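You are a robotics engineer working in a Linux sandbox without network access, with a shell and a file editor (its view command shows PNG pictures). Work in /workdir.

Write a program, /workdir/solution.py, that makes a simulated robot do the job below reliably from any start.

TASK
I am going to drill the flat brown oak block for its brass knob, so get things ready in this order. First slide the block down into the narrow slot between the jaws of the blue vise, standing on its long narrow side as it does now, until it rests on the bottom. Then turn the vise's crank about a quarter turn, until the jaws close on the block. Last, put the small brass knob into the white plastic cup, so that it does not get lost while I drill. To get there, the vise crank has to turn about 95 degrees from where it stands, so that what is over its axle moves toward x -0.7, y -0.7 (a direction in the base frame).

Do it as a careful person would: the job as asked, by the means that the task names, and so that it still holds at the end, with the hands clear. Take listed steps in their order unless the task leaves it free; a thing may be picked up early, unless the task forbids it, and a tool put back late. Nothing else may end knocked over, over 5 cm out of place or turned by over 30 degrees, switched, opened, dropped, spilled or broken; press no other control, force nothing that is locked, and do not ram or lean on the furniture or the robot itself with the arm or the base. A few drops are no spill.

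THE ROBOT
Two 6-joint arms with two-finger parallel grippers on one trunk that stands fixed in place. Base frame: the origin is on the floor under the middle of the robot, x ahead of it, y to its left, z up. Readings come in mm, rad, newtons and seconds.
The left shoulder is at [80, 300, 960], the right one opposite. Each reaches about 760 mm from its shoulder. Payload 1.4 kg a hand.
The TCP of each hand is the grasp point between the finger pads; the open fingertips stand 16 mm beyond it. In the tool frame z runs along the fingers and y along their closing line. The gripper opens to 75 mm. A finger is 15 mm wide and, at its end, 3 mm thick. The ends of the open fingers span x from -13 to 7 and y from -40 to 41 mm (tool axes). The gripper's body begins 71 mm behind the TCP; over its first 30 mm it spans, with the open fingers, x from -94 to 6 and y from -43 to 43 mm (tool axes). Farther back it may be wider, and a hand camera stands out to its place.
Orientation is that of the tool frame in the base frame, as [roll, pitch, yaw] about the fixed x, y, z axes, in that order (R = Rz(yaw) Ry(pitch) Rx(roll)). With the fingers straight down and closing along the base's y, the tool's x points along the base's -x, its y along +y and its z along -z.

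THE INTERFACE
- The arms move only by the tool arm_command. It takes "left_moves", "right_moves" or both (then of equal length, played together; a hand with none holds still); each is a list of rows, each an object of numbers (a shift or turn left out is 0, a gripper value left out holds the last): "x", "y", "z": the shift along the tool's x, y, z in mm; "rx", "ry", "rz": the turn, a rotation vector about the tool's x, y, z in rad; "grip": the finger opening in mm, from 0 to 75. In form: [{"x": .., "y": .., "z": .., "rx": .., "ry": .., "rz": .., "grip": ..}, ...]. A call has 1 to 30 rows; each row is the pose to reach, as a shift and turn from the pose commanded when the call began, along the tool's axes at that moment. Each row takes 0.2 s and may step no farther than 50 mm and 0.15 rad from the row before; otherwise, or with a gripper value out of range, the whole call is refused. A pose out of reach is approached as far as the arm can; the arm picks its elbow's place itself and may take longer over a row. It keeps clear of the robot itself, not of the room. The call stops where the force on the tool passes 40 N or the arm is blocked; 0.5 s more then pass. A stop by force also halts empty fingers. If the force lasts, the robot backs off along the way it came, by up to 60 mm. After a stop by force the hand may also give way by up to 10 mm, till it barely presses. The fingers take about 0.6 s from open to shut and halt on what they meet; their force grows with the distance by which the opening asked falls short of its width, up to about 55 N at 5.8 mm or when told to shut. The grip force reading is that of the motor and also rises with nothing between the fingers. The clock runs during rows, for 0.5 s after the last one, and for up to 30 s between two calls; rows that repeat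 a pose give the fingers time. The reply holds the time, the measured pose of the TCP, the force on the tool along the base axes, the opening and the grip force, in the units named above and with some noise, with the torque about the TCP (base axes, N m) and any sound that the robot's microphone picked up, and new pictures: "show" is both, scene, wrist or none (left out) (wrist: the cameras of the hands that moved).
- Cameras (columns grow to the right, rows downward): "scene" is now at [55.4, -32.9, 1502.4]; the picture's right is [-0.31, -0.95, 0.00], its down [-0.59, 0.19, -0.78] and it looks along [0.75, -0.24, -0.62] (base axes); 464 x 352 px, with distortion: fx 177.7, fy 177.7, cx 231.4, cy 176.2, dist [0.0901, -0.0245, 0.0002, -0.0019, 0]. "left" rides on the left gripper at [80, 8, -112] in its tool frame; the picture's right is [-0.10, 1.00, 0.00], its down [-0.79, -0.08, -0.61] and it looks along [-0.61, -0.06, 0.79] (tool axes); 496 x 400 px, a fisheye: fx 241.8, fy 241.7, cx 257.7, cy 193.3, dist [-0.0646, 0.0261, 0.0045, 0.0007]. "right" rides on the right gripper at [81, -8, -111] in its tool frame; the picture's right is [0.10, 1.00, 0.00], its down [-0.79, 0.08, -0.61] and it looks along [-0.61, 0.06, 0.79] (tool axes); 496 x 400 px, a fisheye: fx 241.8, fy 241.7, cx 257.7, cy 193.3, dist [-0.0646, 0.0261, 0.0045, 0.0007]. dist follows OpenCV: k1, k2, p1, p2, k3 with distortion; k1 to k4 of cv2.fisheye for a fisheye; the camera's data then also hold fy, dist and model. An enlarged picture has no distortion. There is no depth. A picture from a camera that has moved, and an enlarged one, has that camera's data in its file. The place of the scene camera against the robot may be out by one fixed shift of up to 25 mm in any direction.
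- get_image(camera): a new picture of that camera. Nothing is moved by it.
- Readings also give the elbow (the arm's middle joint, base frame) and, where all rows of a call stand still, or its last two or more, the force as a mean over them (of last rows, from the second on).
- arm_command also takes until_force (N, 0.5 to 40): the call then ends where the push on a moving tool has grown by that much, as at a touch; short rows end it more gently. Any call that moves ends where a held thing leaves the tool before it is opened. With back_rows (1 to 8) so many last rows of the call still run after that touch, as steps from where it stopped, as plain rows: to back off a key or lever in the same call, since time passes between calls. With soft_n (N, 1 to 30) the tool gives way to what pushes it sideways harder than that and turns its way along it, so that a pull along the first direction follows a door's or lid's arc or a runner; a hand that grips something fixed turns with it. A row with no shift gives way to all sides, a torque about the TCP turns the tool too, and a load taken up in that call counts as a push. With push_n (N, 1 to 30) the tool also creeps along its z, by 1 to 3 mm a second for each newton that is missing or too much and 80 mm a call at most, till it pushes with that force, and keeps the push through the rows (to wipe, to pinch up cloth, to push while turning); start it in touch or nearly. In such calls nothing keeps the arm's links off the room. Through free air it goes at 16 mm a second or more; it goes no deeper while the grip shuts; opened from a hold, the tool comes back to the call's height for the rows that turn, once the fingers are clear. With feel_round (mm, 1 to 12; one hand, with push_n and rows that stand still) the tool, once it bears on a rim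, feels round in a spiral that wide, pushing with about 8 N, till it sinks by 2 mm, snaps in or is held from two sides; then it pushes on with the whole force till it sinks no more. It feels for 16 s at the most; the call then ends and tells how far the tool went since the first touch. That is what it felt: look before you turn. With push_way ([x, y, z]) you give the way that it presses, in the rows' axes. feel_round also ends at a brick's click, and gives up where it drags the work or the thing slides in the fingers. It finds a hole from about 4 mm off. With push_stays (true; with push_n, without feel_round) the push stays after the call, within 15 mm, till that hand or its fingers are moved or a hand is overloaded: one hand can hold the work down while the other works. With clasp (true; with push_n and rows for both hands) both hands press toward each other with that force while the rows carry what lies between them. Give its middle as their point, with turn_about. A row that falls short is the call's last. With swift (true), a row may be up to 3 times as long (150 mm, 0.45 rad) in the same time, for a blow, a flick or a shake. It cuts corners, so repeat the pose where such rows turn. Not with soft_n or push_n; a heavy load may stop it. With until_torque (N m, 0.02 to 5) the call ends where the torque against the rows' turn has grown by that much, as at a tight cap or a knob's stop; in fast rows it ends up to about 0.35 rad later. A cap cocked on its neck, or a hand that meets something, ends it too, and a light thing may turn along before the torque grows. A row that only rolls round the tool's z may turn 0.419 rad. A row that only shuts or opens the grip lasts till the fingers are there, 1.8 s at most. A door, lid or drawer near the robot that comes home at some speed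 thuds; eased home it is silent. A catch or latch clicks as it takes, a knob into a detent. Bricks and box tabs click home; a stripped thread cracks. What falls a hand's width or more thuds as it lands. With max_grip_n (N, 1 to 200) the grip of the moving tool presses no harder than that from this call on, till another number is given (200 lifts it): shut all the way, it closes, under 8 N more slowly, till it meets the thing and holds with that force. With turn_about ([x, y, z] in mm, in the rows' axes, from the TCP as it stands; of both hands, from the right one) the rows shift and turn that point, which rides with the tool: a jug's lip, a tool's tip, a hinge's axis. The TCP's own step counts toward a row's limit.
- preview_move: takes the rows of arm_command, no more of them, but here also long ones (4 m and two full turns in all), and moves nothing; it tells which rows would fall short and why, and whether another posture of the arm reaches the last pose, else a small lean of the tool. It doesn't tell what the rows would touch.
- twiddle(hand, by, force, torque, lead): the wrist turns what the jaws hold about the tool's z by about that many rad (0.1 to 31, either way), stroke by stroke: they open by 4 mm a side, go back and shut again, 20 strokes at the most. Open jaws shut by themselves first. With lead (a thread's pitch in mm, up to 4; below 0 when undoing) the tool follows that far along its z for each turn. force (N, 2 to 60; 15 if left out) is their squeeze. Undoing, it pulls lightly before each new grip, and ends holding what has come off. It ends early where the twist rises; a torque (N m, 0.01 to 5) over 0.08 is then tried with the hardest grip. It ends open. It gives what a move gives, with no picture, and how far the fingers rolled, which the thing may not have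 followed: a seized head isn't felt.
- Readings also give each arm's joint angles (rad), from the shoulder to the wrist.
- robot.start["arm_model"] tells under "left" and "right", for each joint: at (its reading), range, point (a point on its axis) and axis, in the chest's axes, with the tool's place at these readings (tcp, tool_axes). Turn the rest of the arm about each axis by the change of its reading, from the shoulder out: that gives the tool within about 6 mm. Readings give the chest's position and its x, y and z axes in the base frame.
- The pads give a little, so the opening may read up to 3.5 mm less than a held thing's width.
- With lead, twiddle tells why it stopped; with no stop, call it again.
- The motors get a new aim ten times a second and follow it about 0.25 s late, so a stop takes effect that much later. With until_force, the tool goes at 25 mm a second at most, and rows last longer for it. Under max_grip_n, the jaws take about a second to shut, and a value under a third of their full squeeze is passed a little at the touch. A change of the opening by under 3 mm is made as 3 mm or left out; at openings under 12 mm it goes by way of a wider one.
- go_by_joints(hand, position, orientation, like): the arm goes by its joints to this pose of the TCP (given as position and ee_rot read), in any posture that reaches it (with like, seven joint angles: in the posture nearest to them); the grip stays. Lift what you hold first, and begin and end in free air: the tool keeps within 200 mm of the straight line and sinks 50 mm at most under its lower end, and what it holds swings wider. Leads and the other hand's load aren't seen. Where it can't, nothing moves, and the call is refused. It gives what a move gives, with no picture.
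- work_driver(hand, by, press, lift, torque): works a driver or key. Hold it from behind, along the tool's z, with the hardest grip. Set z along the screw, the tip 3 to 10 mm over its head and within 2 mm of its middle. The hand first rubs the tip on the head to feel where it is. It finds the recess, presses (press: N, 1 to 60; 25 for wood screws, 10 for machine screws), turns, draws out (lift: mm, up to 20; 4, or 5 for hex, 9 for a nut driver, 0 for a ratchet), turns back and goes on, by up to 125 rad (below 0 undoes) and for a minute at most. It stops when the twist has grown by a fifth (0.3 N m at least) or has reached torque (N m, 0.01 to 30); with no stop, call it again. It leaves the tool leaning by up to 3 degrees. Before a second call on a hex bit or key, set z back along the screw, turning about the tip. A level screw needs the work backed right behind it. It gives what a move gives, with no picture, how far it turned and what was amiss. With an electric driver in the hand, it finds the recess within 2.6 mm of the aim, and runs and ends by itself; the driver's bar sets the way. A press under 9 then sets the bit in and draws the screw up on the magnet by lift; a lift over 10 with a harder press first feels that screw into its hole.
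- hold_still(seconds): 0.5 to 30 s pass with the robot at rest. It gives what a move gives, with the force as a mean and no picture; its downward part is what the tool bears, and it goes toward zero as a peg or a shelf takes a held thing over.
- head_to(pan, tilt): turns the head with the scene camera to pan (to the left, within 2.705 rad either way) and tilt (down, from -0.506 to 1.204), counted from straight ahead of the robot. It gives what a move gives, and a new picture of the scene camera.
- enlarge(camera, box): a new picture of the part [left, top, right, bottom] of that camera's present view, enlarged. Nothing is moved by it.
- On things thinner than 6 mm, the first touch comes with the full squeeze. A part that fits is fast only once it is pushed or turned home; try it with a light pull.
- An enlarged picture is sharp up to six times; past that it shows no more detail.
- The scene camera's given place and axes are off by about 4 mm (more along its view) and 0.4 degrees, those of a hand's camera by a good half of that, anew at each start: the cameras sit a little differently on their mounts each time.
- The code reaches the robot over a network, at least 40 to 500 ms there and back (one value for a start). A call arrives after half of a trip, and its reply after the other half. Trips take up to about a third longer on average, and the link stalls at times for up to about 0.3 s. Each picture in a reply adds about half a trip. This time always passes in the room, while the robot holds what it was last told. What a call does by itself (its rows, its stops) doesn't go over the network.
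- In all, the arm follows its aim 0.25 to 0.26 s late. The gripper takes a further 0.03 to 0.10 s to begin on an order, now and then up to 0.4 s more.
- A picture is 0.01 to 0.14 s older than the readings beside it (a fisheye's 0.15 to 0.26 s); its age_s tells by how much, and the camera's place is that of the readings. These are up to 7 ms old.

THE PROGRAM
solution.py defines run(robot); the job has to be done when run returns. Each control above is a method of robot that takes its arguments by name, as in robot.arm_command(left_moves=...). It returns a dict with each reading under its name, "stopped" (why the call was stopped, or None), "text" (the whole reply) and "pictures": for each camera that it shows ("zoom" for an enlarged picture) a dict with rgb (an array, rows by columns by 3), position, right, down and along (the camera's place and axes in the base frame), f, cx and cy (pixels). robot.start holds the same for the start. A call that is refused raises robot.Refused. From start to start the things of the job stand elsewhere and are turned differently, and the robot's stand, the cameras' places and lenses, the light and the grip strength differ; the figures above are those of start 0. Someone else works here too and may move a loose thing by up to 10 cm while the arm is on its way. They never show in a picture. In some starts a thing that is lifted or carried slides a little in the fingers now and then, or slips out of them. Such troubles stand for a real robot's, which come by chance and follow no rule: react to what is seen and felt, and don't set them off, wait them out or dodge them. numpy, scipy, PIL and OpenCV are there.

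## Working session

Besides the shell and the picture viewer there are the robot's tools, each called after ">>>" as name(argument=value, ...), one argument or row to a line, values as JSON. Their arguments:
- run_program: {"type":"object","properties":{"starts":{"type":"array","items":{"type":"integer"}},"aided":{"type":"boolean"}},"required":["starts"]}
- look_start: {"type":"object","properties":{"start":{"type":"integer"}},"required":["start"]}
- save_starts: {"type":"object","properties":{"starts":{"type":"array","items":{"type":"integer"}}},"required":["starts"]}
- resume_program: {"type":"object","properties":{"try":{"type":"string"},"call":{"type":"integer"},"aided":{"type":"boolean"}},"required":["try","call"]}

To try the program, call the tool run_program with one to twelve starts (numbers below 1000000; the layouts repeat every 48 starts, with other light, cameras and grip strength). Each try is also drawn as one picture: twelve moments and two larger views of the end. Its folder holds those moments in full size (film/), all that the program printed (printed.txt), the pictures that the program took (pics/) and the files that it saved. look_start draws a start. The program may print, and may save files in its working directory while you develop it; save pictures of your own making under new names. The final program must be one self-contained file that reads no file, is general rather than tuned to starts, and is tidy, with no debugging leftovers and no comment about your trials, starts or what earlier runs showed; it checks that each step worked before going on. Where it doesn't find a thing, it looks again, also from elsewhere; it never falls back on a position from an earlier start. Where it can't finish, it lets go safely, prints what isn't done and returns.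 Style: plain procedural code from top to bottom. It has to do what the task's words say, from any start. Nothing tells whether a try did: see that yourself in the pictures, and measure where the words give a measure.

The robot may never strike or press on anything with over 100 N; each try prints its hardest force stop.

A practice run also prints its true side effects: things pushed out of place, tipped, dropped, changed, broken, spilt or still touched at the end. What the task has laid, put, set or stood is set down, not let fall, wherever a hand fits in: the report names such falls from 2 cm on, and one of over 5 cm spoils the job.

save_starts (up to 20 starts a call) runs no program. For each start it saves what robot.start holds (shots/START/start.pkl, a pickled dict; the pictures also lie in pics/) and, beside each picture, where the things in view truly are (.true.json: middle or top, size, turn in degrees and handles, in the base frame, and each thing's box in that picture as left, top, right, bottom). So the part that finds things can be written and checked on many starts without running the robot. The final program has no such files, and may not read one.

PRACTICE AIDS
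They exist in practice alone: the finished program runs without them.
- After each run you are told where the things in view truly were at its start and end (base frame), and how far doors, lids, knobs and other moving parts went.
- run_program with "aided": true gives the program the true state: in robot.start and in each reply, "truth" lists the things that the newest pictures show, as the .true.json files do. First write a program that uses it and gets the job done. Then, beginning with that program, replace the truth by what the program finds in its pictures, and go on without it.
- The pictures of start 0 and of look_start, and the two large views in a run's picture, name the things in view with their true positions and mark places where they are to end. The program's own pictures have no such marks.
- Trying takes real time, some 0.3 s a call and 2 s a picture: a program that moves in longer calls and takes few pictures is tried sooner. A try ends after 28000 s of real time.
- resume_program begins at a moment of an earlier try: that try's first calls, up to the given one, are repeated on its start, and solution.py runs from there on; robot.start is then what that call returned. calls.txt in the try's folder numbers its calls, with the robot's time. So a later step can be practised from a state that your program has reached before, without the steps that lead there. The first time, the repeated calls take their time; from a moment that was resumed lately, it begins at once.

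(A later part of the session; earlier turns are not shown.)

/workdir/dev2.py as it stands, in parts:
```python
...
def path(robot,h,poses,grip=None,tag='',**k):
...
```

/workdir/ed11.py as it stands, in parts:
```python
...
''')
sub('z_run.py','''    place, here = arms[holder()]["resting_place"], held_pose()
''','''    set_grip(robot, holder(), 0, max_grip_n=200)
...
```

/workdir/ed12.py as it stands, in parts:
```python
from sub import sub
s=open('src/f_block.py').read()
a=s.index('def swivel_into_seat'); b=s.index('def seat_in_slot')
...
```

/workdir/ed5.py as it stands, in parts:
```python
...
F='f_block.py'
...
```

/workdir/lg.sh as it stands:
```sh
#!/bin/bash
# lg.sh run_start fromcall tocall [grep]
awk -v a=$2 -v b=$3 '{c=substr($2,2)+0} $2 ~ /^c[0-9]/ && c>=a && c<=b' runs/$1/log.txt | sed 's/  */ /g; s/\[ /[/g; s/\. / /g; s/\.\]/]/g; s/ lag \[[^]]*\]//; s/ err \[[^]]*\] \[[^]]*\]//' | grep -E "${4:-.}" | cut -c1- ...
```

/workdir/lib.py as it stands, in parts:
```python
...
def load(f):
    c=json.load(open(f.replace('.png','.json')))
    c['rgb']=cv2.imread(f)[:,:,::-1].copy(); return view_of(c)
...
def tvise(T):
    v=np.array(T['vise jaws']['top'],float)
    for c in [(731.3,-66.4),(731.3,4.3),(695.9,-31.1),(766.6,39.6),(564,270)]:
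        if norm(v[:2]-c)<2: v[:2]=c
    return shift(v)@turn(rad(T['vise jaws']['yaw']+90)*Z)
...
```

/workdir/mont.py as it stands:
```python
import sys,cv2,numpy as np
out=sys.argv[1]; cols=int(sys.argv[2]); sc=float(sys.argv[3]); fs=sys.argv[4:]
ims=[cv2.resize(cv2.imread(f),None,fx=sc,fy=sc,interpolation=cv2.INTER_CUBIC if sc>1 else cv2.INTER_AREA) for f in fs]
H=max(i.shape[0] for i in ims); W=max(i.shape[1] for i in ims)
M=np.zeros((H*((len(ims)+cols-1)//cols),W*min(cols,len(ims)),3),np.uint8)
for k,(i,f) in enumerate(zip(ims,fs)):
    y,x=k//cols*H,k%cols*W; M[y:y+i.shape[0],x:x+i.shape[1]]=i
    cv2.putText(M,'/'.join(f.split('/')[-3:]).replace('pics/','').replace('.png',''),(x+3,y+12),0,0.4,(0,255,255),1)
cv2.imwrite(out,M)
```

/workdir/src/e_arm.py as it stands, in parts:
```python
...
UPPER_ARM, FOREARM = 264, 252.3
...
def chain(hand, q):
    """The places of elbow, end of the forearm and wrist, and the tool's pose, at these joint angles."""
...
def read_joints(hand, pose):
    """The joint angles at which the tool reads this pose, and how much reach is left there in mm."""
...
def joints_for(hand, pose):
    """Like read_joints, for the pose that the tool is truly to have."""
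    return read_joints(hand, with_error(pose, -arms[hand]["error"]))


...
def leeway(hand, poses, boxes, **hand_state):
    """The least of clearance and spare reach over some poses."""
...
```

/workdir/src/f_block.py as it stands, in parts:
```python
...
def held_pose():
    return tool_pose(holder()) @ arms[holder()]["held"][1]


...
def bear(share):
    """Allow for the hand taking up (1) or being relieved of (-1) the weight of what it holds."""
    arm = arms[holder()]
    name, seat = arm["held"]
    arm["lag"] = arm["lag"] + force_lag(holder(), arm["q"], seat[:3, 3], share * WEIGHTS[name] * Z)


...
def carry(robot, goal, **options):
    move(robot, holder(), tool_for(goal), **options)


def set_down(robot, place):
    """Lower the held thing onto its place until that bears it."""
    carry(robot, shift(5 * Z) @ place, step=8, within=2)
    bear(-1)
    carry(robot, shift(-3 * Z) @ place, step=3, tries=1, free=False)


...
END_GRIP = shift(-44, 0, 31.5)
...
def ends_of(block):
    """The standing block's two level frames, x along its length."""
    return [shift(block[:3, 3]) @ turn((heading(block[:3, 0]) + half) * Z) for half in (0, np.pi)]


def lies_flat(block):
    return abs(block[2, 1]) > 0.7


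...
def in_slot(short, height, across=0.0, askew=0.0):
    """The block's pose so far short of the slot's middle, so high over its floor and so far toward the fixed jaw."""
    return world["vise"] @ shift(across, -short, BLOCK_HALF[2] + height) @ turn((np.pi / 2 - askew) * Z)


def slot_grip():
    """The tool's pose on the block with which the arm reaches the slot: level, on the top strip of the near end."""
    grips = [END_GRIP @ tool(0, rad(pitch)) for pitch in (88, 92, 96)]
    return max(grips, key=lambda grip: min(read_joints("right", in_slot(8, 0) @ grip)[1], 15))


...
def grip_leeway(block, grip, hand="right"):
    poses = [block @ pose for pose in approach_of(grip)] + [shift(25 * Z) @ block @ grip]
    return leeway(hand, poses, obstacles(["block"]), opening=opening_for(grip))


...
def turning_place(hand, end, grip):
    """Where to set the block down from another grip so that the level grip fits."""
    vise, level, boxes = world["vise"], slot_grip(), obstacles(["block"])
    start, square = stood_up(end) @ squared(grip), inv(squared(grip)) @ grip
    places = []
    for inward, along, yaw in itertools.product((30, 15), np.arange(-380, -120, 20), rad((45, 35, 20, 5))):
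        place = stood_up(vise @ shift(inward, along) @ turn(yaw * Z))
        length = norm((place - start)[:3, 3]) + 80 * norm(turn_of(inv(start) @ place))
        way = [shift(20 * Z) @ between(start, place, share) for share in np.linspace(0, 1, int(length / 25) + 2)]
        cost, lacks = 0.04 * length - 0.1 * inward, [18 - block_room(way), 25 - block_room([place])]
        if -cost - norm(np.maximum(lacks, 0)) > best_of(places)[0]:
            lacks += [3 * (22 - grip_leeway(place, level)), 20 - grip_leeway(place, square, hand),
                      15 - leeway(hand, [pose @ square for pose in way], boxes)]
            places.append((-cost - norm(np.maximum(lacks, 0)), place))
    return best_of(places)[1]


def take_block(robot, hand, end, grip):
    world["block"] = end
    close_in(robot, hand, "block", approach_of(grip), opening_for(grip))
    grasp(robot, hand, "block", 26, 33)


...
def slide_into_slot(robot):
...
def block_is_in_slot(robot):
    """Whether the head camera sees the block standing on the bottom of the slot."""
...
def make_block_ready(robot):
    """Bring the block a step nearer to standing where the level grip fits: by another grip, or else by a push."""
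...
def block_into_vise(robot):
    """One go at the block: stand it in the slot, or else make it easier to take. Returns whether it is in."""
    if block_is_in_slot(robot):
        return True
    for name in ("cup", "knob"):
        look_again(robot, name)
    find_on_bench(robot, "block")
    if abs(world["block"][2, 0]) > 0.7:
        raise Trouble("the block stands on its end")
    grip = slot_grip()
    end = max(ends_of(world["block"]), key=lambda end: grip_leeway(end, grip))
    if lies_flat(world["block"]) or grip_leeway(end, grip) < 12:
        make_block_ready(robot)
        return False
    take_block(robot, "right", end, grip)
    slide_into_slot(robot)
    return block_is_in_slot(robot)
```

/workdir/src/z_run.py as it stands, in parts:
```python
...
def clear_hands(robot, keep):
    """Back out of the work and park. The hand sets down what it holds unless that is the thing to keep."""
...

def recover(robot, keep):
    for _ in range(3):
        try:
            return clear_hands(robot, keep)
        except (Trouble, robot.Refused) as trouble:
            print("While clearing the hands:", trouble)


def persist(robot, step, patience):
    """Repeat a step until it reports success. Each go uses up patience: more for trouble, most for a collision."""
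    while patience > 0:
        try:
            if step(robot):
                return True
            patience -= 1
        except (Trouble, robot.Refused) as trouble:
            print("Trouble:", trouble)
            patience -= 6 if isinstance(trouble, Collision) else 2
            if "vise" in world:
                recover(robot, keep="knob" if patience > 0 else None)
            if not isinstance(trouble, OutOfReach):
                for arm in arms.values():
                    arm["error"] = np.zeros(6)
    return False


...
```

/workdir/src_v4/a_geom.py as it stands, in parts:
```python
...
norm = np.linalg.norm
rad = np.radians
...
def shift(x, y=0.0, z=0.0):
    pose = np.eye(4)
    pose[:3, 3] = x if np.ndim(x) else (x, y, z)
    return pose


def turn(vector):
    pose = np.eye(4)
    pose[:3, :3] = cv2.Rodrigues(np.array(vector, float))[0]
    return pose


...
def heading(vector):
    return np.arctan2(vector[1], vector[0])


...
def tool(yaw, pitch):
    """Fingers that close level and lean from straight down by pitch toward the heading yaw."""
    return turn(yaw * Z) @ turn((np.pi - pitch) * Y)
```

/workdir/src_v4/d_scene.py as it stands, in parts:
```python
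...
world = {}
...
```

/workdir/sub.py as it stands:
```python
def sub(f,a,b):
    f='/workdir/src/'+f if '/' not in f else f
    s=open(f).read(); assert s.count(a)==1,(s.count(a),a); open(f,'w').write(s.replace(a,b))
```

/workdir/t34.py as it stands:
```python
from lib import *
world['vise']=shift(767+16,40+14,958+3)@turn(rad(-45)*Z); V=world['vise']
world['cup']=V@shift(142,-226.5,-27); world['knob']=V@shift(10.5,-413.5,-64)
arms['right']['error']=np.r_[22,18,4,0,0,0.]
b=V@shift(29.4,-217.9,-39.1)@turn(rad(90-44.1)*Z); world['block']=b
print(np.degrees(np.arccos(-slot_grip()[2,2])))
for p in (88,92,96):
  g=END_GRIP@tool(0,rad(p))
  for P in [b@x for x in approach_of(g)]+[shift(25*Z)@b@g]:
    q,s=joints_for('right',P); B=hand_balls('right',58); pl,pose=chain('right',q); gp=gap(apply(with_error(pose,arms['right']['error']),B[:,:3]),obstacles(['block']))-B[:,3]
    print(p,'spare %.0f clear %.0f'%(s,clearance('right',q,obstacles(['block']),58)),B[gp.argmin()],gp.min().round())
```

```bash
cd /workdir && ./lg.sh 072_start21 1 90 | cut -c1-160; python3 t34.py
```

```text
 1.4 c1 OOR left row 4 (row 4: joint 4 at its end (1 is at the shoulder); short by 29.0 mm and 0.0 rad)
 7.4 c8 crank angle 0.2 true 0.0 jaw 0.0
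 7.4 c9 inslot False 0.00 -
 7.4 c11 find cup True [142 -226.7 -26.9] | true [145 -223.6 -28 ]
 7.4 c13 find knob True [10.1 -413.7 -63.9] | true [14.1 -412.4 -65 ]
 7.4 c15 find block True [22 -222.6 -40.5] yaw 2.0 tilt 0.0 | true [24 -221.5 -41 ] yaw 3 tilt 0
 7.4 c15 right plan askew 0 pitch 55 back -5 to [30 -220 -40.5]
 11.8 c16 grip 58.0 -> 58.1
 17.7 c17 travel right 26 room 155 43 43
 17.7 c18 sight block sup 0.98 0.81 d [19.1 15.7 0.1] S14 [23.3 -222.9 -40.8] yaw 2.2 tilt 0.0 | true [24 -221.5 -41 ] yaw 3 tilt 0 op 58.1
 19.8 c20 move [24 -242 19] miss [0.8 -0.1 4.2] 0.9 F [12 3 2]
 19.8 c21 sight block sup 0.98 0.77 d [2.1 3.3 0.8] S5 [23 -222.5 -41 ] yaw 2.3 tilt 0.0 | true [24 -221.5 -41 ] yaw 3 tilt 0 op 58.1
 23.1 c24 move [23 -217 -19] miss [0.2 -1.5 -5.3] 0.5 F [3 1 2]
 23.1 c25 sight block sup 0.97 0.75 d [1 -0.2 1.1] S2 [22.5 -221.9 -41.1] yaw 2.3 tilt 0.0 | true [24 -221.5 -41 ] yaw 3 tilt 0 op 58.1
 24.1 c26 move [22 -217 -19] miss [-0.1 -0.5 -0.2] 0.4 F [-3 -0 -3]
 24.1 c27 sight block sup 0.97 0.78 d [0.4 -0.5 -2 ] S3 [22.9 -221.2 -40.6] yaw 2.5 tilt 0.0 | true [24 -221.5 -41 ] yaw 3 tilt 0 op 58.1
 25.2 c28 move [23 -216 -18] miss [0.7 0.1 -0.6] 0.1 F [-3 -1 -2]
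 25.2 c29 sight block sup 0.99 0.84 d [0.4 -0.4 0.1] S1 [22.5 -220.6 -40.2] yaw 3.3 tilt 0.0 | true [24 -221.5 -41 ] yaw 3 tilt 0 op 58.1
 26.6 c30 grip 0 -> 29.6
 27.6 c31 move [24 -216 3] miss [-0.8 0.6 -6.5] 0.4 F [0 -1 -4]
 30.6 c32 move [34 -216 3] miss [-2.2 -1.4 8.6] 0.8 F [-6 -4 -2]
 30.6 c34 sight block sup 0.95 0.89 0.98 0.93 d [-1.4 -0.7 4.4] S1 [28.2 -218.4 -5.3] yaw -45.6 tilt 2.7 | true [31.1 -215.8 -8 ] yaw -44 tilt 3 op 29.6
 33.4 c36 move [34 -217 -12] miss [0.7 0.8 2.2] 0.2 F [4 1 -0]
 34.8 c37 move [34 -217 -20] miss [2.8 1.4 4 ] 1.1 F [3 2 4]
 35.8 c38 grip 55 -> 54.4
 35.8 c38 released
 44.8 c40 travel right 30 room 61 61 149
 44.8 c41 inslot False 0.00 [32 -219.2 -42 ] yaw -44.8 tilt 0.6 | true [33.2 -215.1 -41 ] yaw -44 tilt 0
 44.8 c43 find cup True [142.3 -226.5 -27.1] | true [145 -223.6 -28 ]
 44.8 c45 find knob True [10.7 -413.5 -64.5] | true [14.1 -412.4 -65 ]
 44.8 c47 find block True [29.4 -217.9 -39.1] yaw -44.1 tilt 0.0 | true [33.2 -215.1 -41 ] yaw -44 tilt 0
 44.8 c47 right plan askew 0 pitch 48 back -2 to [15 -160 -40.5]
 49.5 c48 grip 58.0 -> 57.5
 55.5 c49 travel right 26 room 148 59 63
 55.5 c50 sight block sup 0.97 0.92 d [-0.4 -1.7 -1.2] S6 [31.2 -216.3 -39.2] yaw -44.0 tilt 0.0 | true [33.2 -215.1 -41 ] yaw -44 tilt 0 op 57.5
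 57.8 c52 move [17 -231 23] miss [0.6 -0 -2.3] 0.4 F [-6 -2 -3]
 57.8 c53 sight block sup 0.95 0.91 d [-0.6 3 -1 ] S4 [32.2 -215.7 -39.9] yaw -43.6 tilt 0.0 | true [33.2 -215.1 -41 ] yaw -44 tilt 0 op 57.5
 59.5 c54 move [34 -214 -17] miss [-0.1 -0.6 -1.2] 0.1 F [-2 0 0]
 59.5 c55 sight block sup 0.95 0.88 d [-0 -0.2 -1.6] S2 [32.9 -215.3 -40.3] yaw -44.0 tilt 0.0 | true [33.2 -215.1 -41 ] yaw -44 tilt 0 op 57.5
 61.3 c57 move [34 -214 -18] miss [0.3 0.5 1.3] 0.2 F [-2 -1 0]
 61.3 c58 sight block sup 0.98 0.88 d [-0.2 -0.6 -1 ] S1 [33 -214.6 -41.1] yaw -44.3 tilt 0.0 | true [33.2 -215.1 -41 ] yaw -44 tilt 0 op 57.5
 64.0 c61 move [35 -213 -19] miss [0.5 0.3 0.8] 0.2 F [-12 -4 -3]
 64.0 c62 sight block sup 0.97 0.84 d [0.2 -1.5 -2.5] S3 [33.3 -214.4 -41.6] yaw -44.4 tilt 0.0 | true [33.2 -215.1 -41 ] yaw -44 tilt 0 op 57.5
 65.8 c63 grip 0 -> 29.6
 67.0 c64 move [36 -212 3] miss [0.8 1.2 5.8] 0.6 F [-1 -1 -2]
 68.4 c65 move [17 -158 3] miss [2.6 3.8 5.5] 1.6 F [-12 -6 -4]
 68.4 c67 NOSIGHT block sup 0.97 0.22 0.35 0.93 d [0.3 -2 0.1] S3 [17.8 -155.6 -15.1] yaw -44.9 tilt 1.6 | true [12 -168.4 -39 ] yaw -44 tilt 2 op 29.6
 68.4 c69 sight block sup 0.91 0.90 0.54 0.90 d [-4.7 4.7 -24.2] S6 [11.2 -167.5 -39.6] yaw -47.3 tilt 2.0 | true [12 -168.4 -39 ] yaw -44 tilt 2 op 29.6
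 71.3 c70 STOP stopped in row 3 (right hand): the force on the tool passed its limit at 40 N (the readings are from after the
 71.3 c70 TROUBLE in move stopped in row 3 (right hand): the force on the tool passed its limit at 40 N (t
 72.1 c71 grip 0 -> 29.6
 73.5 c72 move [10 -186 -3] miss [-1.2 -0.5 10.8] 1.2 F [-3 -1 -2]
 74.5 c73 move [16 -170 -3] miss [1 0.5 -1.9] 0.3 F [-11 -3 -4]
 75.8 c74 STOP stopped in row 3 (right hand): the force on the tool passed its limit at 40 N (the readings are from after the
 75.8 c74 TROUBLE in move stopped in row 3 (right hand): the force on the tool passed its limit at 40 N (t
 76.6 c75 grip 0 -> 29.6
 78.2 c76 move [11 -190 -3] miss [-2.2 -2.6 11.1] 0.7 F [-6 -1 -3]
 79.4 c77 move [16 -170 -3] miss [0.3 -0 -3.2] 0.2 F [-12 -5 -5]
 80.9 c78 STOP stopped in row 3 (right hand): the force on the tool passed its limit at 40 N (the readings are from after the
 80.9 c78 TROUBLE in move stopped in row 3 (right hand): the force on the tool passed its limit at 40 N (t
 82.0 c79 grip 0 -> 29.6
 83.2 c80 move [14 -185 -3] miss [-2.4 -2.2 2.4] 0.7 F [11 5 0]
 84.2 c81 move [16 -170 -3] miss [-0.1 -1.6 8.1] 1.0 F [-11 -6 -3]
 85.8 c82 STOP stopped in row 4 (right hand): the force on the tool passed its limit at 40 N (the readings are from after the
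 85.8 c82 TROUBLE in move stopped in row 4 (right hand): the force on the tool passed its limit at 40 N (t
 85.8 c83 inslot False 0.00 [20.1 -169.1 -24 ] yaw -41.0 tilt 4.4 | true [13.4 -165.6 -40 ] yaw -42 tilt 1
 85.8 c89 find cup False -
96.00000000000001
88 spare 77 clear 95 [ -7. -35. -24.  13.] 95.0
88 spare 62 clear 65 [  84.   -8. -119.   19.] 65.0
88 spare 72 clear 33 [  84.   -8. -119.   19.] 33.0
88 spare 86 clear 36 [  84.   -8. -119.   19.] 36.0
92 spare 51 clear 90 [  84.   -8. -119.   19.] 90.0
92 spare 39 clear 61 [  84.   -8. -119.   19.] 61.0
92 spare 50 clear 29 [  84.   -8. -119.   19.] 29.0
92 spare 64 clear 30 [  84.   -8. -119.   19.] 30.0
96 spare 26 clear 84 [  84.   -8. -119.   19.] 84.0
96 spare 16 clear 56 [  84.   -8. -119.   19.] 56.0
96 spare 29 clear 25 [  84.   -8. -119.   19.] 25.0
96 spare 42 clear 25 [  84.   -8. -119.   19.] 25.0
```

```bash
cd /workdir && cat > t35.py <<'E'
from lib import *
import pickle,os
seen={}
for f in sorted(glob.glob('shots/*/pics/*scene.true.json'))[:200]:
    T=json.load(open(f)); T=T.get('things',T) if isinstance(T,dict) else T
    T={t['name']:t for t in T}
    if 'vise jaws' not in T: continue
    V=tvise(T); k=tuple(V[:2,3].round())+(round(np.degrees(heading(V[:3,0]))),)
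    seen.setdefault(k,[V]).append(f.split('/')[1])
for k,v in seen.items():
    world['vise']=v[0]
    print(k,len(v)-1,sorted(set(int(x)%48 for x in v[1:])),[round(read_joints('right',in_slot(8,0)@END_GRIP@tool(0,rad(p)))[1],1) for p in (88,92,96)])
E
python3 t35.py; grep -h "c18 \|c50 \|c69 " runs/072_start21/log.txt | cut -c1-200
```

```text
(np.float64(731.0), np.float64(-66.0), -45) 20 [0, 2, 11, 17, 25, 30, 39] [np.float64(69.5), np.float64(76.4), np.float64(81.5)]
(np.float64(731.0), np.float64(4.0), -45) 65 [1, 6, 7, 8, 9, 12, 14, 15, 16, 18, 23, 28, 29, 31, 32, 33, 35, 36, 38, 41, 43, 45, 46] [np.float64(54.8), np.float64(61.6), np.float64(66.7)]
(np.float64(767.0), np.float64(40.0), -45) 9 [10, 19, 21] [np.float64(11.9), np.float64(18.4), np.float64(23.3)]
(np.float64(696.0), np.float64(-31.0), -45) 37 [3, 5, 13, 20, 22, 27, 34, 37, 40, 42, 44] [np.float64(96.4), np.float64(103.6), np.float64(102.8)]
(np.float64(614.0), np.float64(220.0), 0) 2 [47] [np.float64(-35.2), np.float64(-29.2), np.float64(-26.1)]
(np.float64(564.0), np.float64(270.0), 0) 9 [4, 24, 26] [np.float64(-19.3), np.float64(-13.3), np.float64(-9.5)]
 17.7 c18 sight block sup 0.98 0.81 d [19.1 15.7  0.1] S14 err [19.1 15.7  0.1] [-0.1  5.1 -3.5] [  23.3 -222.9  -40.8] yaw 2.2 tilt 0.0 | true [  24.  -221.5  -41. ] yaw 3 tilt 0 op 58.1
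 55.5 c50 sight block sup 0.97 0.92 d [-0.4 -1.7 -1.2] S6 err [21.3 15.5  3.4] [-0.   3.4 -3.7] [  31.2 -216.3  -39.2] yaw -44.0 tilt 0.0 | true [  33.2 -215.1  -41. ] yaw -44 tilt 0 op 57.5
 68.4 c69 sight block sup 0.91 0.90 0.54 0.90 d [ -4.7   4.7 -24.2] S6 err [ 15.9  21.1 -26.9] [-2.8  6.9 -4.1] [  11.2 -167.5  -39.6] yaw -47.3 tilt 2.0 | true [  12.  -168.4  -39. ] yaw -44 tilt 2 o
```

```bash
cd /workdir && cat > t36.py <<'E'
from lib import *
import re,os
rows=[]
for d in sorted(glob.glob('runs/0[4-7]*_*')):
    if not os.path.exists(d+'/log.txt') or not os.path.exists(d+'/fol.txt'): continue
    L=open(d+'/log.txt').read().split('\n'); F=np.loadtxt(d+'/fol.txt',ndmin=2)
    for i,l in enumerate(L):
        if ' plan askew' in l and ' right ' in l:
            g=None
            for j in range(i+1,min(i+40,len(L))):
                if 'TROUBLE' in L[j] or 'released' in L[j]: break
                if 'grip 0' in L[j]: g=j
                if g and ' sight block' in L[j]:
                    c=int(re.search(r' c(\d+)',L[j]).group(1)); f=F[F[:,0]<c][-1]; q=f[16:22]
                    dd=np.array(re.search(r' d \[([^\]]*)\]',L[j]).group(1).split(),float)
                    pose=chain('right',q)[1]
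                    bend=q[2]-(1.811-np.pi/2); sp=UPPER_ARM+FOREARM-np.sqrt(UPPER_ARM**2+FOREARM**2+2*UPPER_ARM*FOREARM*np.cos(bend))
                    b=re.search(r'\] +\[([^\]]*)\] yaw',L[j]); z=float(b.group(1).split()[2]) if b else np.nan
                    rows.append((sp,dd[2],z,d[5:])); break
rows.sort()
for r in rows[:45]: print('%.1f dz %.1f z %.1f %s'%r)
a=np.array([r[:3] for r in rows]); print(len(a), a[a[:,0]>15,1].std(), np.sort(a[:,2])[:12])
E
python3 t36.py
```

```text
3.7 dz -24.2 z -39.6 072_start21
16.5 dz -1.9 z -18.1 069_start24
17.3 dz -2.7 z -20.6 055_start106
23.3 dz 0.1 z -20.4 057_start120
24.6 dz -3.4 z -14.3 057_start114
25.6 dz -0.3 z -19.9 059_start70
26.3 dz -1.4 z -18.2 055_start106
32.1 dz -2.0 z -21.0 059_start118
32.4 dz 0.5 z -11.2 072_start1027
36.8 dz -2.8 z -20.3 072_start10
43.6 dz -3.8 z -28.5 058_start122
45.5 dz 0.6 z -16.0 058_start131
46.0 dz -2.6 z -35.0 068_start95
49.8 dz -1.2 z -18.1 059_start83
52.2 dz 1.6 z -14.7 072_start42
52.5 dz 0.5 z -16.5 072_start186
57.1 dz 3.6 z -10.5 057_start117
60.1 dz -3.1 z -37.2 071_start239
63.6 dz -1.5 z -29.5 057_start120
69.7 dz -0.6 z -17.3 058_start128
71.3 dz -2.8 z -26.0 069_start47
71.9 dz -2.7 z -21.8 068_start47
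73.1 dz -4.0 z -31.2 071_start287
73.8 dz -2.1 z -29.7 071_start47
73.8 dz -1.5 z -29.0 071_start95
74.5 dz -1.3 z -23.5 068_start143
74.5 dz 1.1 z -14.2 058_start127
74.7 dz -2.1 z -31.3 069_start191
75.0 dz -1.7 z -28.1 068_start95
75.1 dz -0.4 z -12.5 072_start1056
75.4 dz -2.5 z -27.7 071_start143
75.4 dz 2.4 z -11.5 072_start1027
76.9 dz -1.5 z -25.4 069_start143
77.3 dz -2.7 z -34.0 071_start191
77.3 dz -2.3 z -28.7 069_start95
78.0 dz 1.0 z -13.7 072_start19
78.5 dz 2.3 z -12.5 057_start115
82.4 dz 4.4 z -5.3 072_start21
88.1 dz -4.4 z -32.8 072_start26
90.1 dz 2.9 z -12.8 058_start125
90.5 dz -1.8 z -24.8 055_start109
92.1 dz -3.8 z -35.4 072_start74
98.4 dz -1.5 z -30.1 069_start24
103.9 dz -3.8 z -37.8 072_start72
107.5 dz 4.2 z -13.7 055_start102
59 2.390005945295816 [-39.6 -37.8 -37.2 -35.4 -35.  -34.  -32.8 -31.3 -31.2 -30.1 -29.7 -29.5]
```

```bash
cd /workdir && cp -r src src_v5 && python3 - <<'E'
from sub import sub
sub('f_block.py','''    """Lower the held thing onto its place until that bears it."""
    carry(robot, shift(5 * Z) @ place, step=8, within=2)
    bear(-1)
    carry(robot, shift(-3 * Z) @ place, step=3, tries=1, free=False)
''','''    """Lower the held thing onto its place until that bears it. A stop by force close to the place counts as that."""
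    try:
        carry(robot, shift(5 * Z) @ place, step=8, within=2)
        bear(-1)
        carry(robot, shift(-3 * Z) @ place, step=3, tries=1, free=False)
    except Collision:
        if norm((held_pose() - place)[:3, 3]) > 25:
            raise
''')
sub('f_block.py','''def slot_grip():
    """The tool's pose on the block with which the arm reaches the slot: level, on the top strip of the near end."""
    grips = [END_GRIP @ tool(0, rad(pitch)) for pitch in (88, 92, 96)]
    return max(grips, key=lambda grip: min(read_joints("right", in_slot(8, 0) @ grip)[1], 15))
''','''def level_grips():
    """The tool's poses on the top strip of the block's near end with which the arm reaches the slot, the best first."""
    def spare(grip):
        return min(joints_for("right", in_slot(8, 0) @ grip)[1], 15)

    grips = sorted((END_GRIP @ tool(0, rad(pitch)) for pitch in (88, 92, 96)), key=spare, reverse=True)
    return [grip for grip in grips if spare(grip) > spare(grips[0]) - 7]
''')
sub('f_block.py','world["vise"], slot_grip(), obstacles','world["vise"], level_grips()[0], obstacles')
sub('f_block.py','''                      15 - leeway(hand, [pose @ square for pose in way], boxes)]
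''','''                      15 - leeway(hand, [pose @ square for pose in way], boxes),
                      5 * (16 - joints_for(hand, place @ square)[1])]
''')
sub('f_block.py','''    grip = slot_grip()
    end = max(ends_of(world["block"]), key=lambda end: grip_leeway(end, grip))
    if lies_flat(world["block"]) or grip_leeway(end, grip) < 12:
        make_block_ready(robot)
        return False
    take_block(robot, "right", end, grip)
    slide_into_slot(robot)
    return block_is_in_slot(robot)
''','''    for grip, end in itertools.product(level_grips(), ends_of(world["block"])):
        if not lies_flat(world["block"]) and grip_leeway(end, grip) > 12:
            take_block(robot, "right", end, grip)
            slide_into_slot(robot)
            return block_is_in_slot(robot)
    make_block_ready(robot)
    return False
''')
sub('z_run.py','''def recover(robot, keep):
    for _ in range(3):
        try:
            return clear_hands(robot, keep)
        except (Trouble, robot.Refused) as trouble:
            print("While clearing the hands:", trouble)
''','''def recover(robot, keep):
    """Returns whether the hands could be cleared."""
    for _ in range(4):
        try:
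            clear_hands(robot, keep)
            return True
        except (Trouble, robot.Refused) as trouble:
            print("While clearing the hands:", trouble)
    return False
''')
sub('z_run.py','''            if "vise" in world:
                recover(robot, keep="knob" if patience > 0 else None)
''','''            if "vise" in world and not recover(robot, keep="knob" if patience > 0 else None):
                return False
''')
E
grep -n "slot_grip" src/*.py hooks.py; ./build.sh; awk 'length>120{print FILENAME": "FNR}' src/*.py; python3 -c "
from lib import *
for V in [shift(783,54,961)@turn(rad(-45)*Z),shift(731,-66,961)@turn(rad(-45)*Z),shift(614,220,958),shift(564,270,958)]:
  world['vise']=V; print([round(np.degrees(np.arccos(-g[2,2]))) for g in level_grips()])
"
```

```text
1716 solution.py
[96, 92]
[88, 92, 96]
[96, 92]
[96, 92]
```

>>> run_program(
  starts=[21,69,117,106,120,114],
  aided=true,
)

```text
start 21: the program ran to its end; ended at 180 s after 154 calls; force stops 0; side effects: none; picture: runs/074_start21/film.png
truly, at the start (base frame, mm): oak block middle [627.0, -134.0, 917.0], turned -132.0 degrees; vise jaws top [767.0, 40.0, 958.0], turned -135.0 degrees; vise crank middle [660.0, 146.0, 960.0], turned to 0.0 degrees (shut 0.0, open 360.0); cabinet knob middle [485.0, -262.0, 893.0], turned -172.0 degrees; oil measuring cup middle [711.0, -221.0, 930.0], turned 76.0 degrees; drive sprocket middle [497.0, -394.0, 886.0], turned 45.0 degrees; drive sprocket middle [398.0, -493.0, 886.0], turned 45.0 degrees; valve cover middle [547.0, -585.0, 902.0], turned 45.0 degrees; rag cabinet top drawer middle [667.0, -313.0, 713.0], slid to -0.0 (shut 0.0, open 392.0); vise jaw middle [735.0, 71.0, 968.0], slid to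 0.0 (shut 0.0, open 42.0)
truly, at the end (base frame, mm): oak block middle [768.0, 40.0, 995.0], turned -133.0 degrees; vise crank middle [640.0, 124.0, 926.0], turned to 98.3 degrees (shut 0.0, open 360.0); cabinet knob middle [722.0, -214.0, 897.0], turned -177.0 degrees; oil measuring cup middle [711.0, -219.0, 930.0], turned 77.0 degrees; drive sprocket middle [398.0, -493.0, 886.0], turned 45.0 degrees; drive sprocket middle [497.0, -394.0, 886.0], turned 45.0 degrees; valve cover middle [547.0, -585.0, 902.0], turned 45.0 degrees; washer heat dial middle [34.0, -713.0, 800.0], turned to -0.0 degrees (shut 0.0, open 80.0)
truly, parts that move: vise crank turns from 0 (shut) to 360 (open) degrees: 0 at the start, 0 to 98.3 on the way, 98.3 at the end; rag cabinet top drawer slides from 0 (shut) to 392 (open) mm: -0 at the start, -0 to -0 on the way, -0 at the end; vise jaw slides from 0 (shut) to 42 (open) mm: 0 at the start, 0 to 1.3 on the way, 1.3 at the end; washer heat dial turns from 0 (shut) to 80 (open) degrees: -0 at the start, -0 to -0 on the way, -0 at the end; rag cabinet second drawer slides from 0 (shut) to 392 (open) mm: 0 at the start, 0 to 0 on the way, 0 at the end; spray bottle trigger turns from 0 (shut) to 20 (open) degrees: -0 at the start, -0 to -0 on the way, -0 at the end
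Done.
t 179 calls 154

start 69: the program ran to its end; ended at 208 s after 159 calls; force stops 0; side effects: none; picture: runs/074_start69/film.png
truly, at the start (base frame, mm): oak block middle [627.0, -134.0, 917.0], turned -132.0 degrees; vise jaws top [767.0, 40.0, 958.0], turned -135.0 degrees; vise crank middle [660.0, 146.0, 960.0], turned to 0.0 degrees (shut 0.0, open 360.0); cabinet knob middle [485.0, -262.0, 893.0], turned -172.0 degrees; oil measuring cup middle [711.0, -221.0, 930.0], turned 76.0 degrees; drive sprocket middle [497.0, -394.0, 886.0], turned 45.0 degrees; drive sprocket middle [398.0, -493.0, 886.0], turned 45.0 degrees; valve cover middle [547.0, -585.0, 902.0], turned 45.0 degrees; rag cabinet top drawer middle [667.0, -313.0, 713.0], slid to -0.0 (shut 0.0, open 392.0); vise jaw middle [735.0, 71.0, 968.0], slid to 0.0 (shut 0.0, open 42.0)
truly, at the end (base frame, mm): oak block middle [768.0, 39.0, 995.0], turned -134.0 degrees; vise crank middle [640.0, 124.0, 927.0], turned to 95.6 degrees (shut 0.0, open 360.0); cabinet knob middle [724.0, -222.0, 897.0], turned -168.0 degrees; oil measuring cup middle [713.0, -221.0, 930.0], turned 77.0 degrees; drive sprocket middle [398.0, -493.0, 886.0], turned 45.0 degrees; drive sprocket middle [497.0, -394.0, 886.0], turned 45.0 degrees; valve cover middle [547.0, -585.0, 902.0], turned 45.0 degrees; washer heat dial middle [34.0, -713.0, 800.0], turned to -0.0 degrees (shut 0.0, open 80.0)
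truly, parts that move: vise crank turns from 0 (shut) to 360 (open) degrees: 0 at the start, -0.1 to 95.7 on the way, 95.6 at the end; rag cabinet top drawer slides from 0 (shut) to 392 (open) mm: -0 at the start, -0 to -0 on the way, -0 at the end; vise jaw slides from 0 (shut) to 42 (open) mm: 0 at the start, 0 to 1.1 on the way, 1.1 at the end; washer heat dial turns from 0 (shut) to 80 (open) degrees: -0 at the start, -0 to -0 on the way, -0 at the end; rag cabinet second drawer slides from 0 (shut) to 392 (open) mm: 0 at the start, 0 to 0 on the way, 0 at the end; spray bottle trigger turns from 0 (shut) to 20 (open) degrees: -0 at the start, -0 to -0 on the way, -0 at the end
Done.
t 206 calls 159

start 117: the program ran to its end; ended at 190 s after 155 calls; force stops 0; side effects: oil cup was pushed out of place; picture: runs/074_start117/film.png
truly, at the start (base frame, mm): oak block middle [627.0, -134.0, 917.0], turned -132.0 degrees; vise jaws top [767.0, 40.0, 958.0], turned -135.0 degrees; vise crank middle [660.0, 146.0, 960.0], turned to 0.0 degrees (shut 0.0, open 360.0); cabinet knob middle [485.0, -262.0, 893.0], turned -172.0 degrees; oil measuring cup middle [711.0, -221.0, 930.0], turned 76.0 degrees; drive sprocket middle [497.0, -394.0, 886.0], turned 45.0 degrees; drive sprocket middle [398.0, -493.0, 886.0], turned 45.0 degrees; valve cover middle [547.0, -585.0, 902.0], turned 45.0 degrees; rag cabinet top drawer middle [667.0, -313.0, 713.0], slid to -0.0 (shut 0.0, open 392.0); vise jaw middle [735.0, 71.0, 968.0], slid to 0.0 (shut 0.0, open 42.0)
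truly, at the end (base frame, mm): oak block middle [770.0, 40.0, 995.0], turned -134.0 degrees; vise crank middle [640.0, 124.0, 925.0], turned to 98.7 degrees (shut 0.0, open 360.0); cabinet knob middle [740.0, -158.0, 897.0], turned -165.0 degrees; oil measuring cup middle [725.0, -164.0, 930.0], turned 83.0 degrees; drive sprocket middle [398.0, -493.0, 886.0], turned 45.0 degrees; drive sprocket middle [497.0, -394.0, 886.0], turned 45.0 degrees; valve cover middle [547.0, -585.0, 902.0], turned 45.0 degrees; washer heat dial middle [34.0, -713.0, 800.0], turned to -0.0 degrees (shut 0.0, open 80.0)
truly, parts that move: vise crank turns from 0 (shut) to 360 (open) degrees: 0 at the start, -0.5 to 98.7 on the way, 98.7 at the end; rag cabinet top drawer slides from 0 (shut) to 392 (open) mm: -0 at the start, -0 to -0 on the way, -0 at the end; vise jaw slides from 0 (shut) to 42 (open) mm: 0 at the start, 0 to 1.2 on the way, 1.2 at the end; washer heat dial turns from 0 (shut) to 80 (open) degrees: -0 at the start, -0 to -0 on the way, -0 at the end; rag cabinet second drawer slides from 0 (shut) to 392 (open) mm: 0 at the start, 0 to 0 on the way, 0 at the end; spray bottle trigger turns from 0 (shut) to 20 (open) degrees: -0 at the start, -0 to -0 on the way, -0 at the end
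Done.
t 189 calls 155

start 106: the program ran to its end; ended at 213 s after 174 calls; force stops 0; side effects: none; picture: runs/074_start106/film.png
truly, at the start (base frame, mm): oak block middle [604.0, -157.0, 917.0], turned -156.0 degrees; vise jaws top [767.0, 40.0, 958.0], turned -135.0 degrees; vise crank middle [660.0, 146.0, 960.0], turned to 0.0 degrees (shut 0.0, open 360.0); cabinet knob middle [508.0, -267.0, 893.0], turned -23.0 degrees; oil measuring cup middle [663.0, -372.0, 930.0], turned -85.0 degrees; drive sprocket middle [436.0, -455.0, 886.0], turned 45.0 degrees; drive sprocket middle [337.0, -554.0, 886.0], turned 45.0 degrees; valve cover middle [486.0, -646.0, 902.0], turned 45.0 degrees; rag cabinet top drawer middle [667.0, -313.0, 713.0], slid to -0.0 (shut 0.0, open 392.0); vise jaw middle [735.0, 71.0, 968.0], slid to 0.0 (shut 0.0, open 42.0)
truly, at the end (base frame, mm): oak block middle [769.0, 40.0, 995.0], turned -134.0 degrees; vise crank middle [640.0, 124.0, 927.0], turned to 95.5 degrees (shut 0.0, open 360.0); cabinet knob middle [678.0, -379.0, 897.0], turned -74.0 degrees; oil measuring cup middle [664.0, -372.0, 930.0], turned -85.0 degrees; drive sprocket middle [337.0, -554.0, 886.0], turned 45.0 degrees; drive sprocket middle [436.0, -455.0, 886.0], turned 45.0 degrees; valve cover middle [486.0, -646.0, 902.0], turned 45.0 degrees; washer heat dial middle [34.0, -713.0, 800.0], turned to -0.0 degrees (shut 0.0, open 80.0)
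truly, parts that move: vise crank turns from 0 (shut) to 360 (open) degrees: 0 at the start, -0.2 to 95.5 on the way, 95.5 at the end; rag cabinet top drawer slides from 0 (shut) to 392 (open) mm: -0 at the start, -0 to -0 on the way, -0 at the end; vise jaw slides from 0 (shut) to 42 (open) mm: 0 at the start, 0 to 1.3 on the way, 1.3 at the end; washer heat dial turns from 0 (shut) to 80 (open) degrees: -0 at the start, -0 to -0 on the way, -0 at the end; rag cabinet second drawer slides from 0 (shut) to 392 (open) mm: 0 at the start, 0 to 0 on the way, 0 at the end; spray bottle trigger turns from 0 (shut) to 20 (open) degrees: -0 at the start, -0 to -0 on the way, -0 at the end; hand cleaner pump slides from 0 (shut) to 15 (open) mm: -0 at the start, -0 to -0 on the way, -0 at the end
170.2 c139 SLIP knob 3.8 s after grip [  92.4 -405.2   18.2] | true [ 123.7 -357.9  -64. ]
Trouble: the knob has slipped out of the fingers
Done.
t 212 calls 174 170.2 c139 STOP row 5 (right hand): the held thing left the tool; the comma

start 120: the program ran to its end; ended at 200 s after 164 calls; force stops 0; side effects: none; picture: runs/074_start120/film.png
truly, at the start (base frame, mm): oak block middle [570.0, -21.0, 917.0], turned 90.0 degrees; vise jaws top [564.0, 270.0, 958.0], turned -90.0 degrees; vise crank middle [413.0, 270.0, 960.0], turned to 0.0 degrees (shut 0.0, open 360.0); cabinet knob middle [583.0, -131.0, 893.0], turned -176.0 degrees; oil measuring cup middle [751.0, -198.0, 930.0], turned -95.0 degrees; vise jaw middle [519.0, 270.0, 968.0], slid to 0.0 (shut 0.0, open 42.0); drive sprocket middle [680.0, -321.0, 886.0], turned 90.0 degrees; drive sprocket middle [680.0, -461.0, 886.0], turned 90.0 degrees; sponge middle [734.0, 321.0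, 896.0]
truly, at the end (base frame, mm): oak block middle [566.0, 269.0, 995.0], turned 91.0 degrees; vise crank middle [415.0, 240.0, 926.0], turned to 97.6 degrees (shut 0.0, open 360.0); cabinet knob middle [763.0, -202.0, 897.0], turned 174.0 degrees; oil measuring cup middle [751.0, -200.0, 930.0], turned -95.0 degrees; vise jaw middle [521.0, 270.0, 968.0], slid to 1.2 (shut 0.0, open 42.0)
truly, parts that move: vise crank turns from 0 (shut) to 360 (open) degrees: 0 at the start, -0.6 to 97.6 on the way, 97.6 at the end; vise jaw slides from 0 (shut) to 42 (open) mm: 0 at the start, 0 to 1.2 on the way, 1.2 at the end; rag cabinet top drawer slides from 0 (shut) to 392 (open) mm: -0 at the start, -0 to -0 on the way, -0 at the end; rag cabinet second drawer slides from 0 (shut) to 392 (open) mm: 0 at the start, 0 to 0 on the way, 0 at the end
Done.
t 199 calls 164

start 114: the program ran to its end; ended at 176 s after 164 calls; force stops 0; side effects: none; picture: runs/074_start114/film.png
truly, at the start (base frame, mm): oak block middle [624.0, -127.0, 917.0], turned -146.0 degrees; vise jaws top [731.0, 4.0, 958.0], turned -135.0 degrees; vise crank middle [625.0, 111.0, 960.0], turned to 0.0 degrees (shut 0.0, open 360.0); cabinet knob middle [530.0, -226.0, 893.0], turned 59.0 degrees; oil measuring cup middle [779.0, -204.0, 930.0], turned -158.0 degrees; drive sprocket middle [403.0, -488.0, 886.0], turned 45.0 degrees; drive sprocket middle [502.0, -389.0, 886.0], turned 45.0 degrees; rag cabinet top drawer middle [631.0, -349.0, 713.0], slid to -0.0 (shut 0.0, open 392.0); valve cover middle [552.0, -580.0, 902.0], turned 45.0 degrees; vise jaw middle [700.0, 36.0, 968.0], slid to 0.0 (shut 0.0, open 42.0)
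truly, at the end (base frame, mm): oak block middle [734.0, 4.0, 995.0], turned -134.0 degrees; vise crank middle [605.0, 89.0, 926.0], turned to 97.9 degrees (shut 0.0, open 360.0); cabinet knob middle [795.0, -203.0, 897.0], turned 51.0 degrees; oil measuring cup middle [778.0, -204.0, 930.0], turned -158.0 degrees; drive sprocket middle [403.0, -488.0, 886.0], turned 45.0 degrees; drive sprocket middle [502.0, -389.0, 886.0], turned 45.0 degrees; valve cover middle [552.0, -580.0, 902.0], turned 45.0 degrees; washer heat dial middle [-1.0, -748.0, 800.0], turned to -0.0 degrees (shut 0.0, open 80.0)
truly, parts that move: vise crank turns from 0 (shut) to 360 (open) degrees: 0 at the start, 0 to 97.9 on the way, 97.9 at the end; rag cabinet top drawer slides from 0 (shut) to 392 (open) mm: -0 at the start, -0 to -0 on the way, -0 at the end; vise jaw slides from 0 (shut) to 42 (open) mm: 0 at the start, 0 to 1.2 on the way, 1.2 at the end; washer heat dial turns from 0 (shut) to 80 (open) degrees: -0 at the start, -0 to -0 on the way, -0 at the end; rag cabinet second drawer slides from 0 (shut) to 392 (open) mm: 0 at the start, 0 to 0 on the way, 0 at the end; spray bottle trigger turns from 0 (shut) to 20 (open) degrees: -0 at the start, -0 to -0 on the way, -0 at the end; hand cleaner pump slides from 0 (shut) to 15 (open) mm: -0 at the start, -0 to -0 on the way, -0 at the end
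Done.
t 176 calls 164
```

```bash
cd /workdir; ./lg.sh 074_start117 1 200 "cup|plan|travel|grip|released|WAY|PUSH|STOP" | cut -c1-200
```

```text
 7.7 c11 find cup True [142.8 -226.2 -27 ] | true [145 -223.6 -28 ]
 7.7 c15 right plan askew 0 pitch 48 back -2 to [30 -220 -40.5]
 12.5 c16 grip 58.0 -> 58.0
 17.7 c17 travel right 22 room 145 46 46
 24.8 c25 grip 0 -> 29.5
 34.4 c33 grip 55 -> 54.5
 34.4 c33 released
 42.9 c35 travel right 26 room 48 48 150
 42.9 c38 find cup True [110.9 -176.6 -26.4] | true [113.8 -174.1 -28 ]
 47.3 c44 grip 58.0 -> 57.6
 55.4 c46 travel right 33 room 162 54 72
 65.2 c58 grip 0 -> 29.5
 65.2 c58 WAY [29.7 -218.6 -40 ] -> [45 -125 79.5]
 87.7 c82 grip 75 -> 74.9
 87.7 c82 released
 96.3 c84 travel right 28 room 49 49 141
 98.1 c87 grip 60 -> 59.9
102.3 c88 travel left 17 room 415 55 55
107.4 c94 grip 0 -> 20.2
141.8 c116 grip 55 -> 55.1
149.8 c118 travel left 25 room 34 34 466
149.8 c121 find cup True [111.8 -176.5 -26.4] | true [113.8 -174.1 -28 ]
152.7 c124 grip 56 -> 56.0
157.7 c125 travel right 21 room 137 84 85
166.9 c137 grip 0 -> 31.0
172.4 c141 sight cup sup 0.89 0.82 d [8.4 -0.4 -4.5] S16 [112.9 -177.2 -26.5] | true [113.8 -174.1 -28 ] KNOB [73.1 -227.4 59.8] | true [70 -227.8 60 ]
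175.4 c144 sight cup sup 0.94 0.82 d [0.3 1.5 -0.3] S2 [113.5 -177 -26.9] | true [113.8 -174.1 -28 ] KNOB [110.2 -175.7 55.8] | true [106.1 -176.2 55 ]
180.2 c148 grip 42 -> 41.9
180.2 c148 released
188.7 c151 travel right 23 room 49 49 148
188.7 c153 find cup True [112.4 -175.8 -26.3] | true [114.6 -173.4 -28 ]
```

View /workdir/runs/074_start117/film.png

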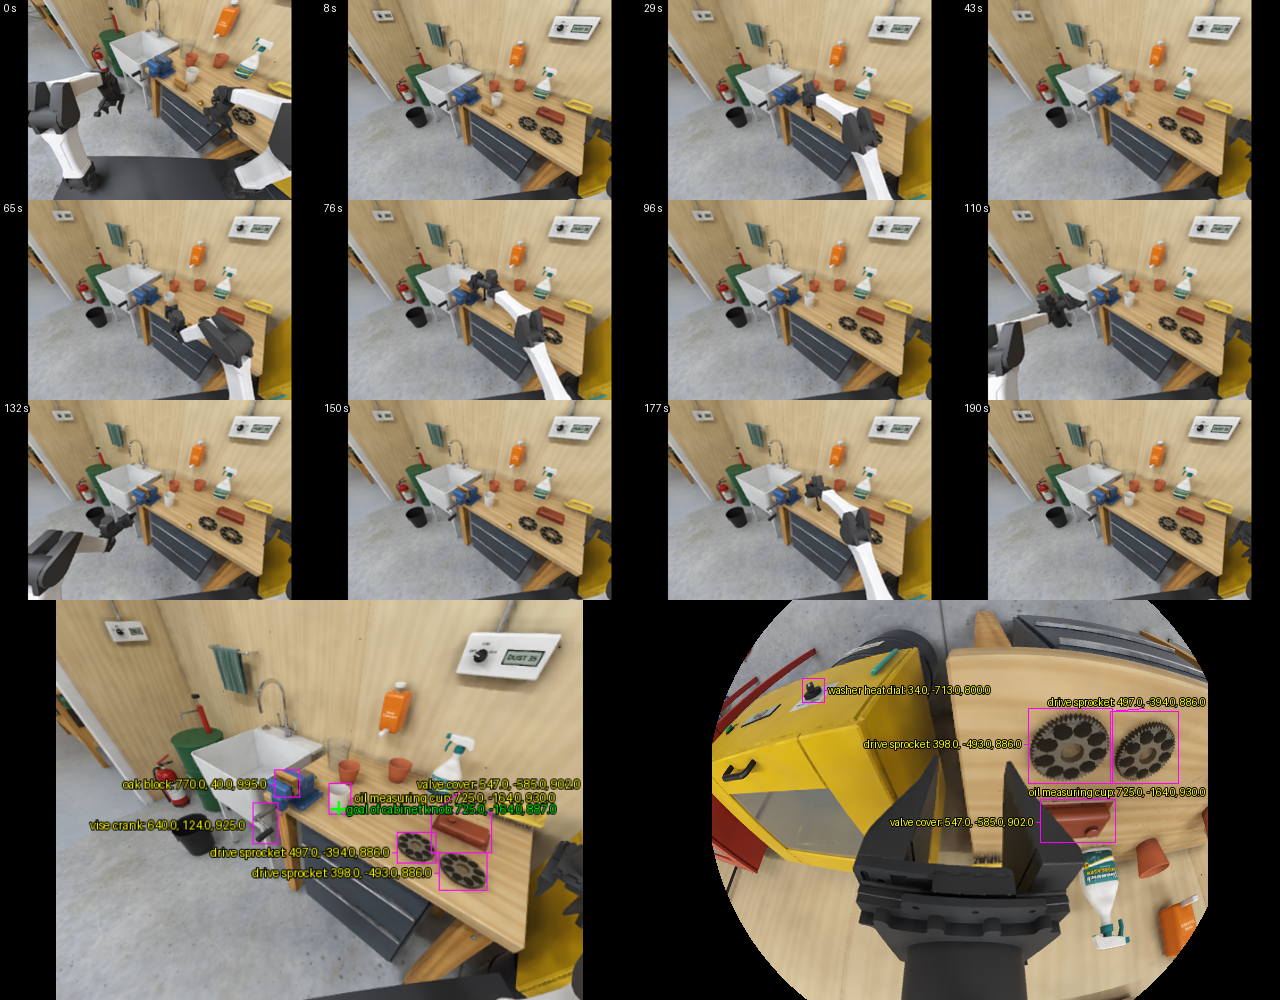

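```bash
cd /workdir && ./lg.sh 074_start117 15 42 | cut -c1-160; ls runs/074_start117/pics | grep png | head -24 | tr '\n' ' '; cd runs/074_start117; python3 ../../mont.py /workdir/m.png 4 0.62 $(ls o0[123]*0.png o0[23]*1.png 2>/dev/null| sort | head -8)
```

```text
 7.7 c15 find block True [22.1 -222.3 -40.9] yaw 2.0 tilt 0.0 | true [24 -221.5 -41 ] yaw 3 tilt 0
 7.7 c15 right plan askew 0 pitch 48 back -2 to [30 -220 -40.5]
 12.5 c16 grip 58.0 -> 58.0
 17.7 c17 travel right 22 room 145 46 46
 17.7 c18 sight block sup 0.97 0.61 d [0.1 -1.5 4.9] S21 [23.2 -223.4 -41.1] yaw 2.6 tilt 0.0 | true [24 -221.5 -41 ] yaw 3 tilt 0 op 58.0
 20.2 c20 move [24 -243 21] miss [-0.6 0.6 4.4] 0.5 F [-1 -1 -3]
 20.2 c21 sight block sup 0.95 0.51 d [1.4 0.6 0.2] S2 [22.5 -224.8 -41.2] yaw 2.3 tilt 0.0 | true [24 -221.5 -41 ] yaw 3 tilt 0 op 58.0
 23.0 c23 move [22 -222 -19] miss [-0.4 0.7 -0.8] 0.4 F [-2 -1 1]
 23.0 c24 sight block sup 0.97 0.32 d [-0.5 -0.8 1 ] S2 [22.2 -224.3 -41.1] yaw 2.2 tilt 0.0 | true [24 -221.5 -41 ] yaw 3 tilt 0 op 58.0
 24.8 c25 grip 0 -> 29.5
 26.1 c26 move [22 -221 2] miss [1.5 1.1 3.7] 0.6 F [-2 -0 -3]
 29.3 c27 move [32 -218 2] miss [-1.2 -0.3 -3.5] 0.8 F [-13 -5 -4]
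 29.3 c29 sight block sup 0.97 0.91 0.93 0.92 d [2 2.2 2.1] S3 [27.4 -213.9 -18.7] yaw -45.1 tilt 1.2 | true [29.7 -211.6 -20 ] yaw -43 tilt 2 op 29.5
 32.1 c31 move [34 -219 -15] miss [0.6 -1.1 -0.7] 0.4 F [-4 0 -2]
 33.4 c32 move [34 -219 -23] miss [-0.7 -0.7 4 ] 0.7 F [4 2 5]
 34.4 c33 grip 55 -> 54.5
 34.4 c33 released
 42.9 c35 travel right 26 room 48 48 150
 42.9 c36 inslot False 0.00 [29.3 -220.7 -42.6] yaw -44.6 tilt 0.4 | true [30.4 -217.9 -41 ] yaw -43 tilt 0
 42.9 c38 find cup True [110.9 -176.6 -26.4] | true [113.8 -174.1 -28 ]
 42.9 c40 find knob True [10.1 -413.5 -64 ] | true [14.1 -412.4 -65 ]
000_left.png 000_right.png 000_scene.png 004_scene.png 005_zoom.png 006_scene.png 007_zoom.png 008_zoom.png 009_zoom.png 010_zoom.png 011_zoom.png 012_zoom.png 013_zoom.png 014_zoom.png 015_zoom.png 019_right.png 022_right.png 026_right.png 031_right.png 032_zoom.png 041_zoom.png 042_zoom.png 043_zoom.png 044_zoom.png 
```

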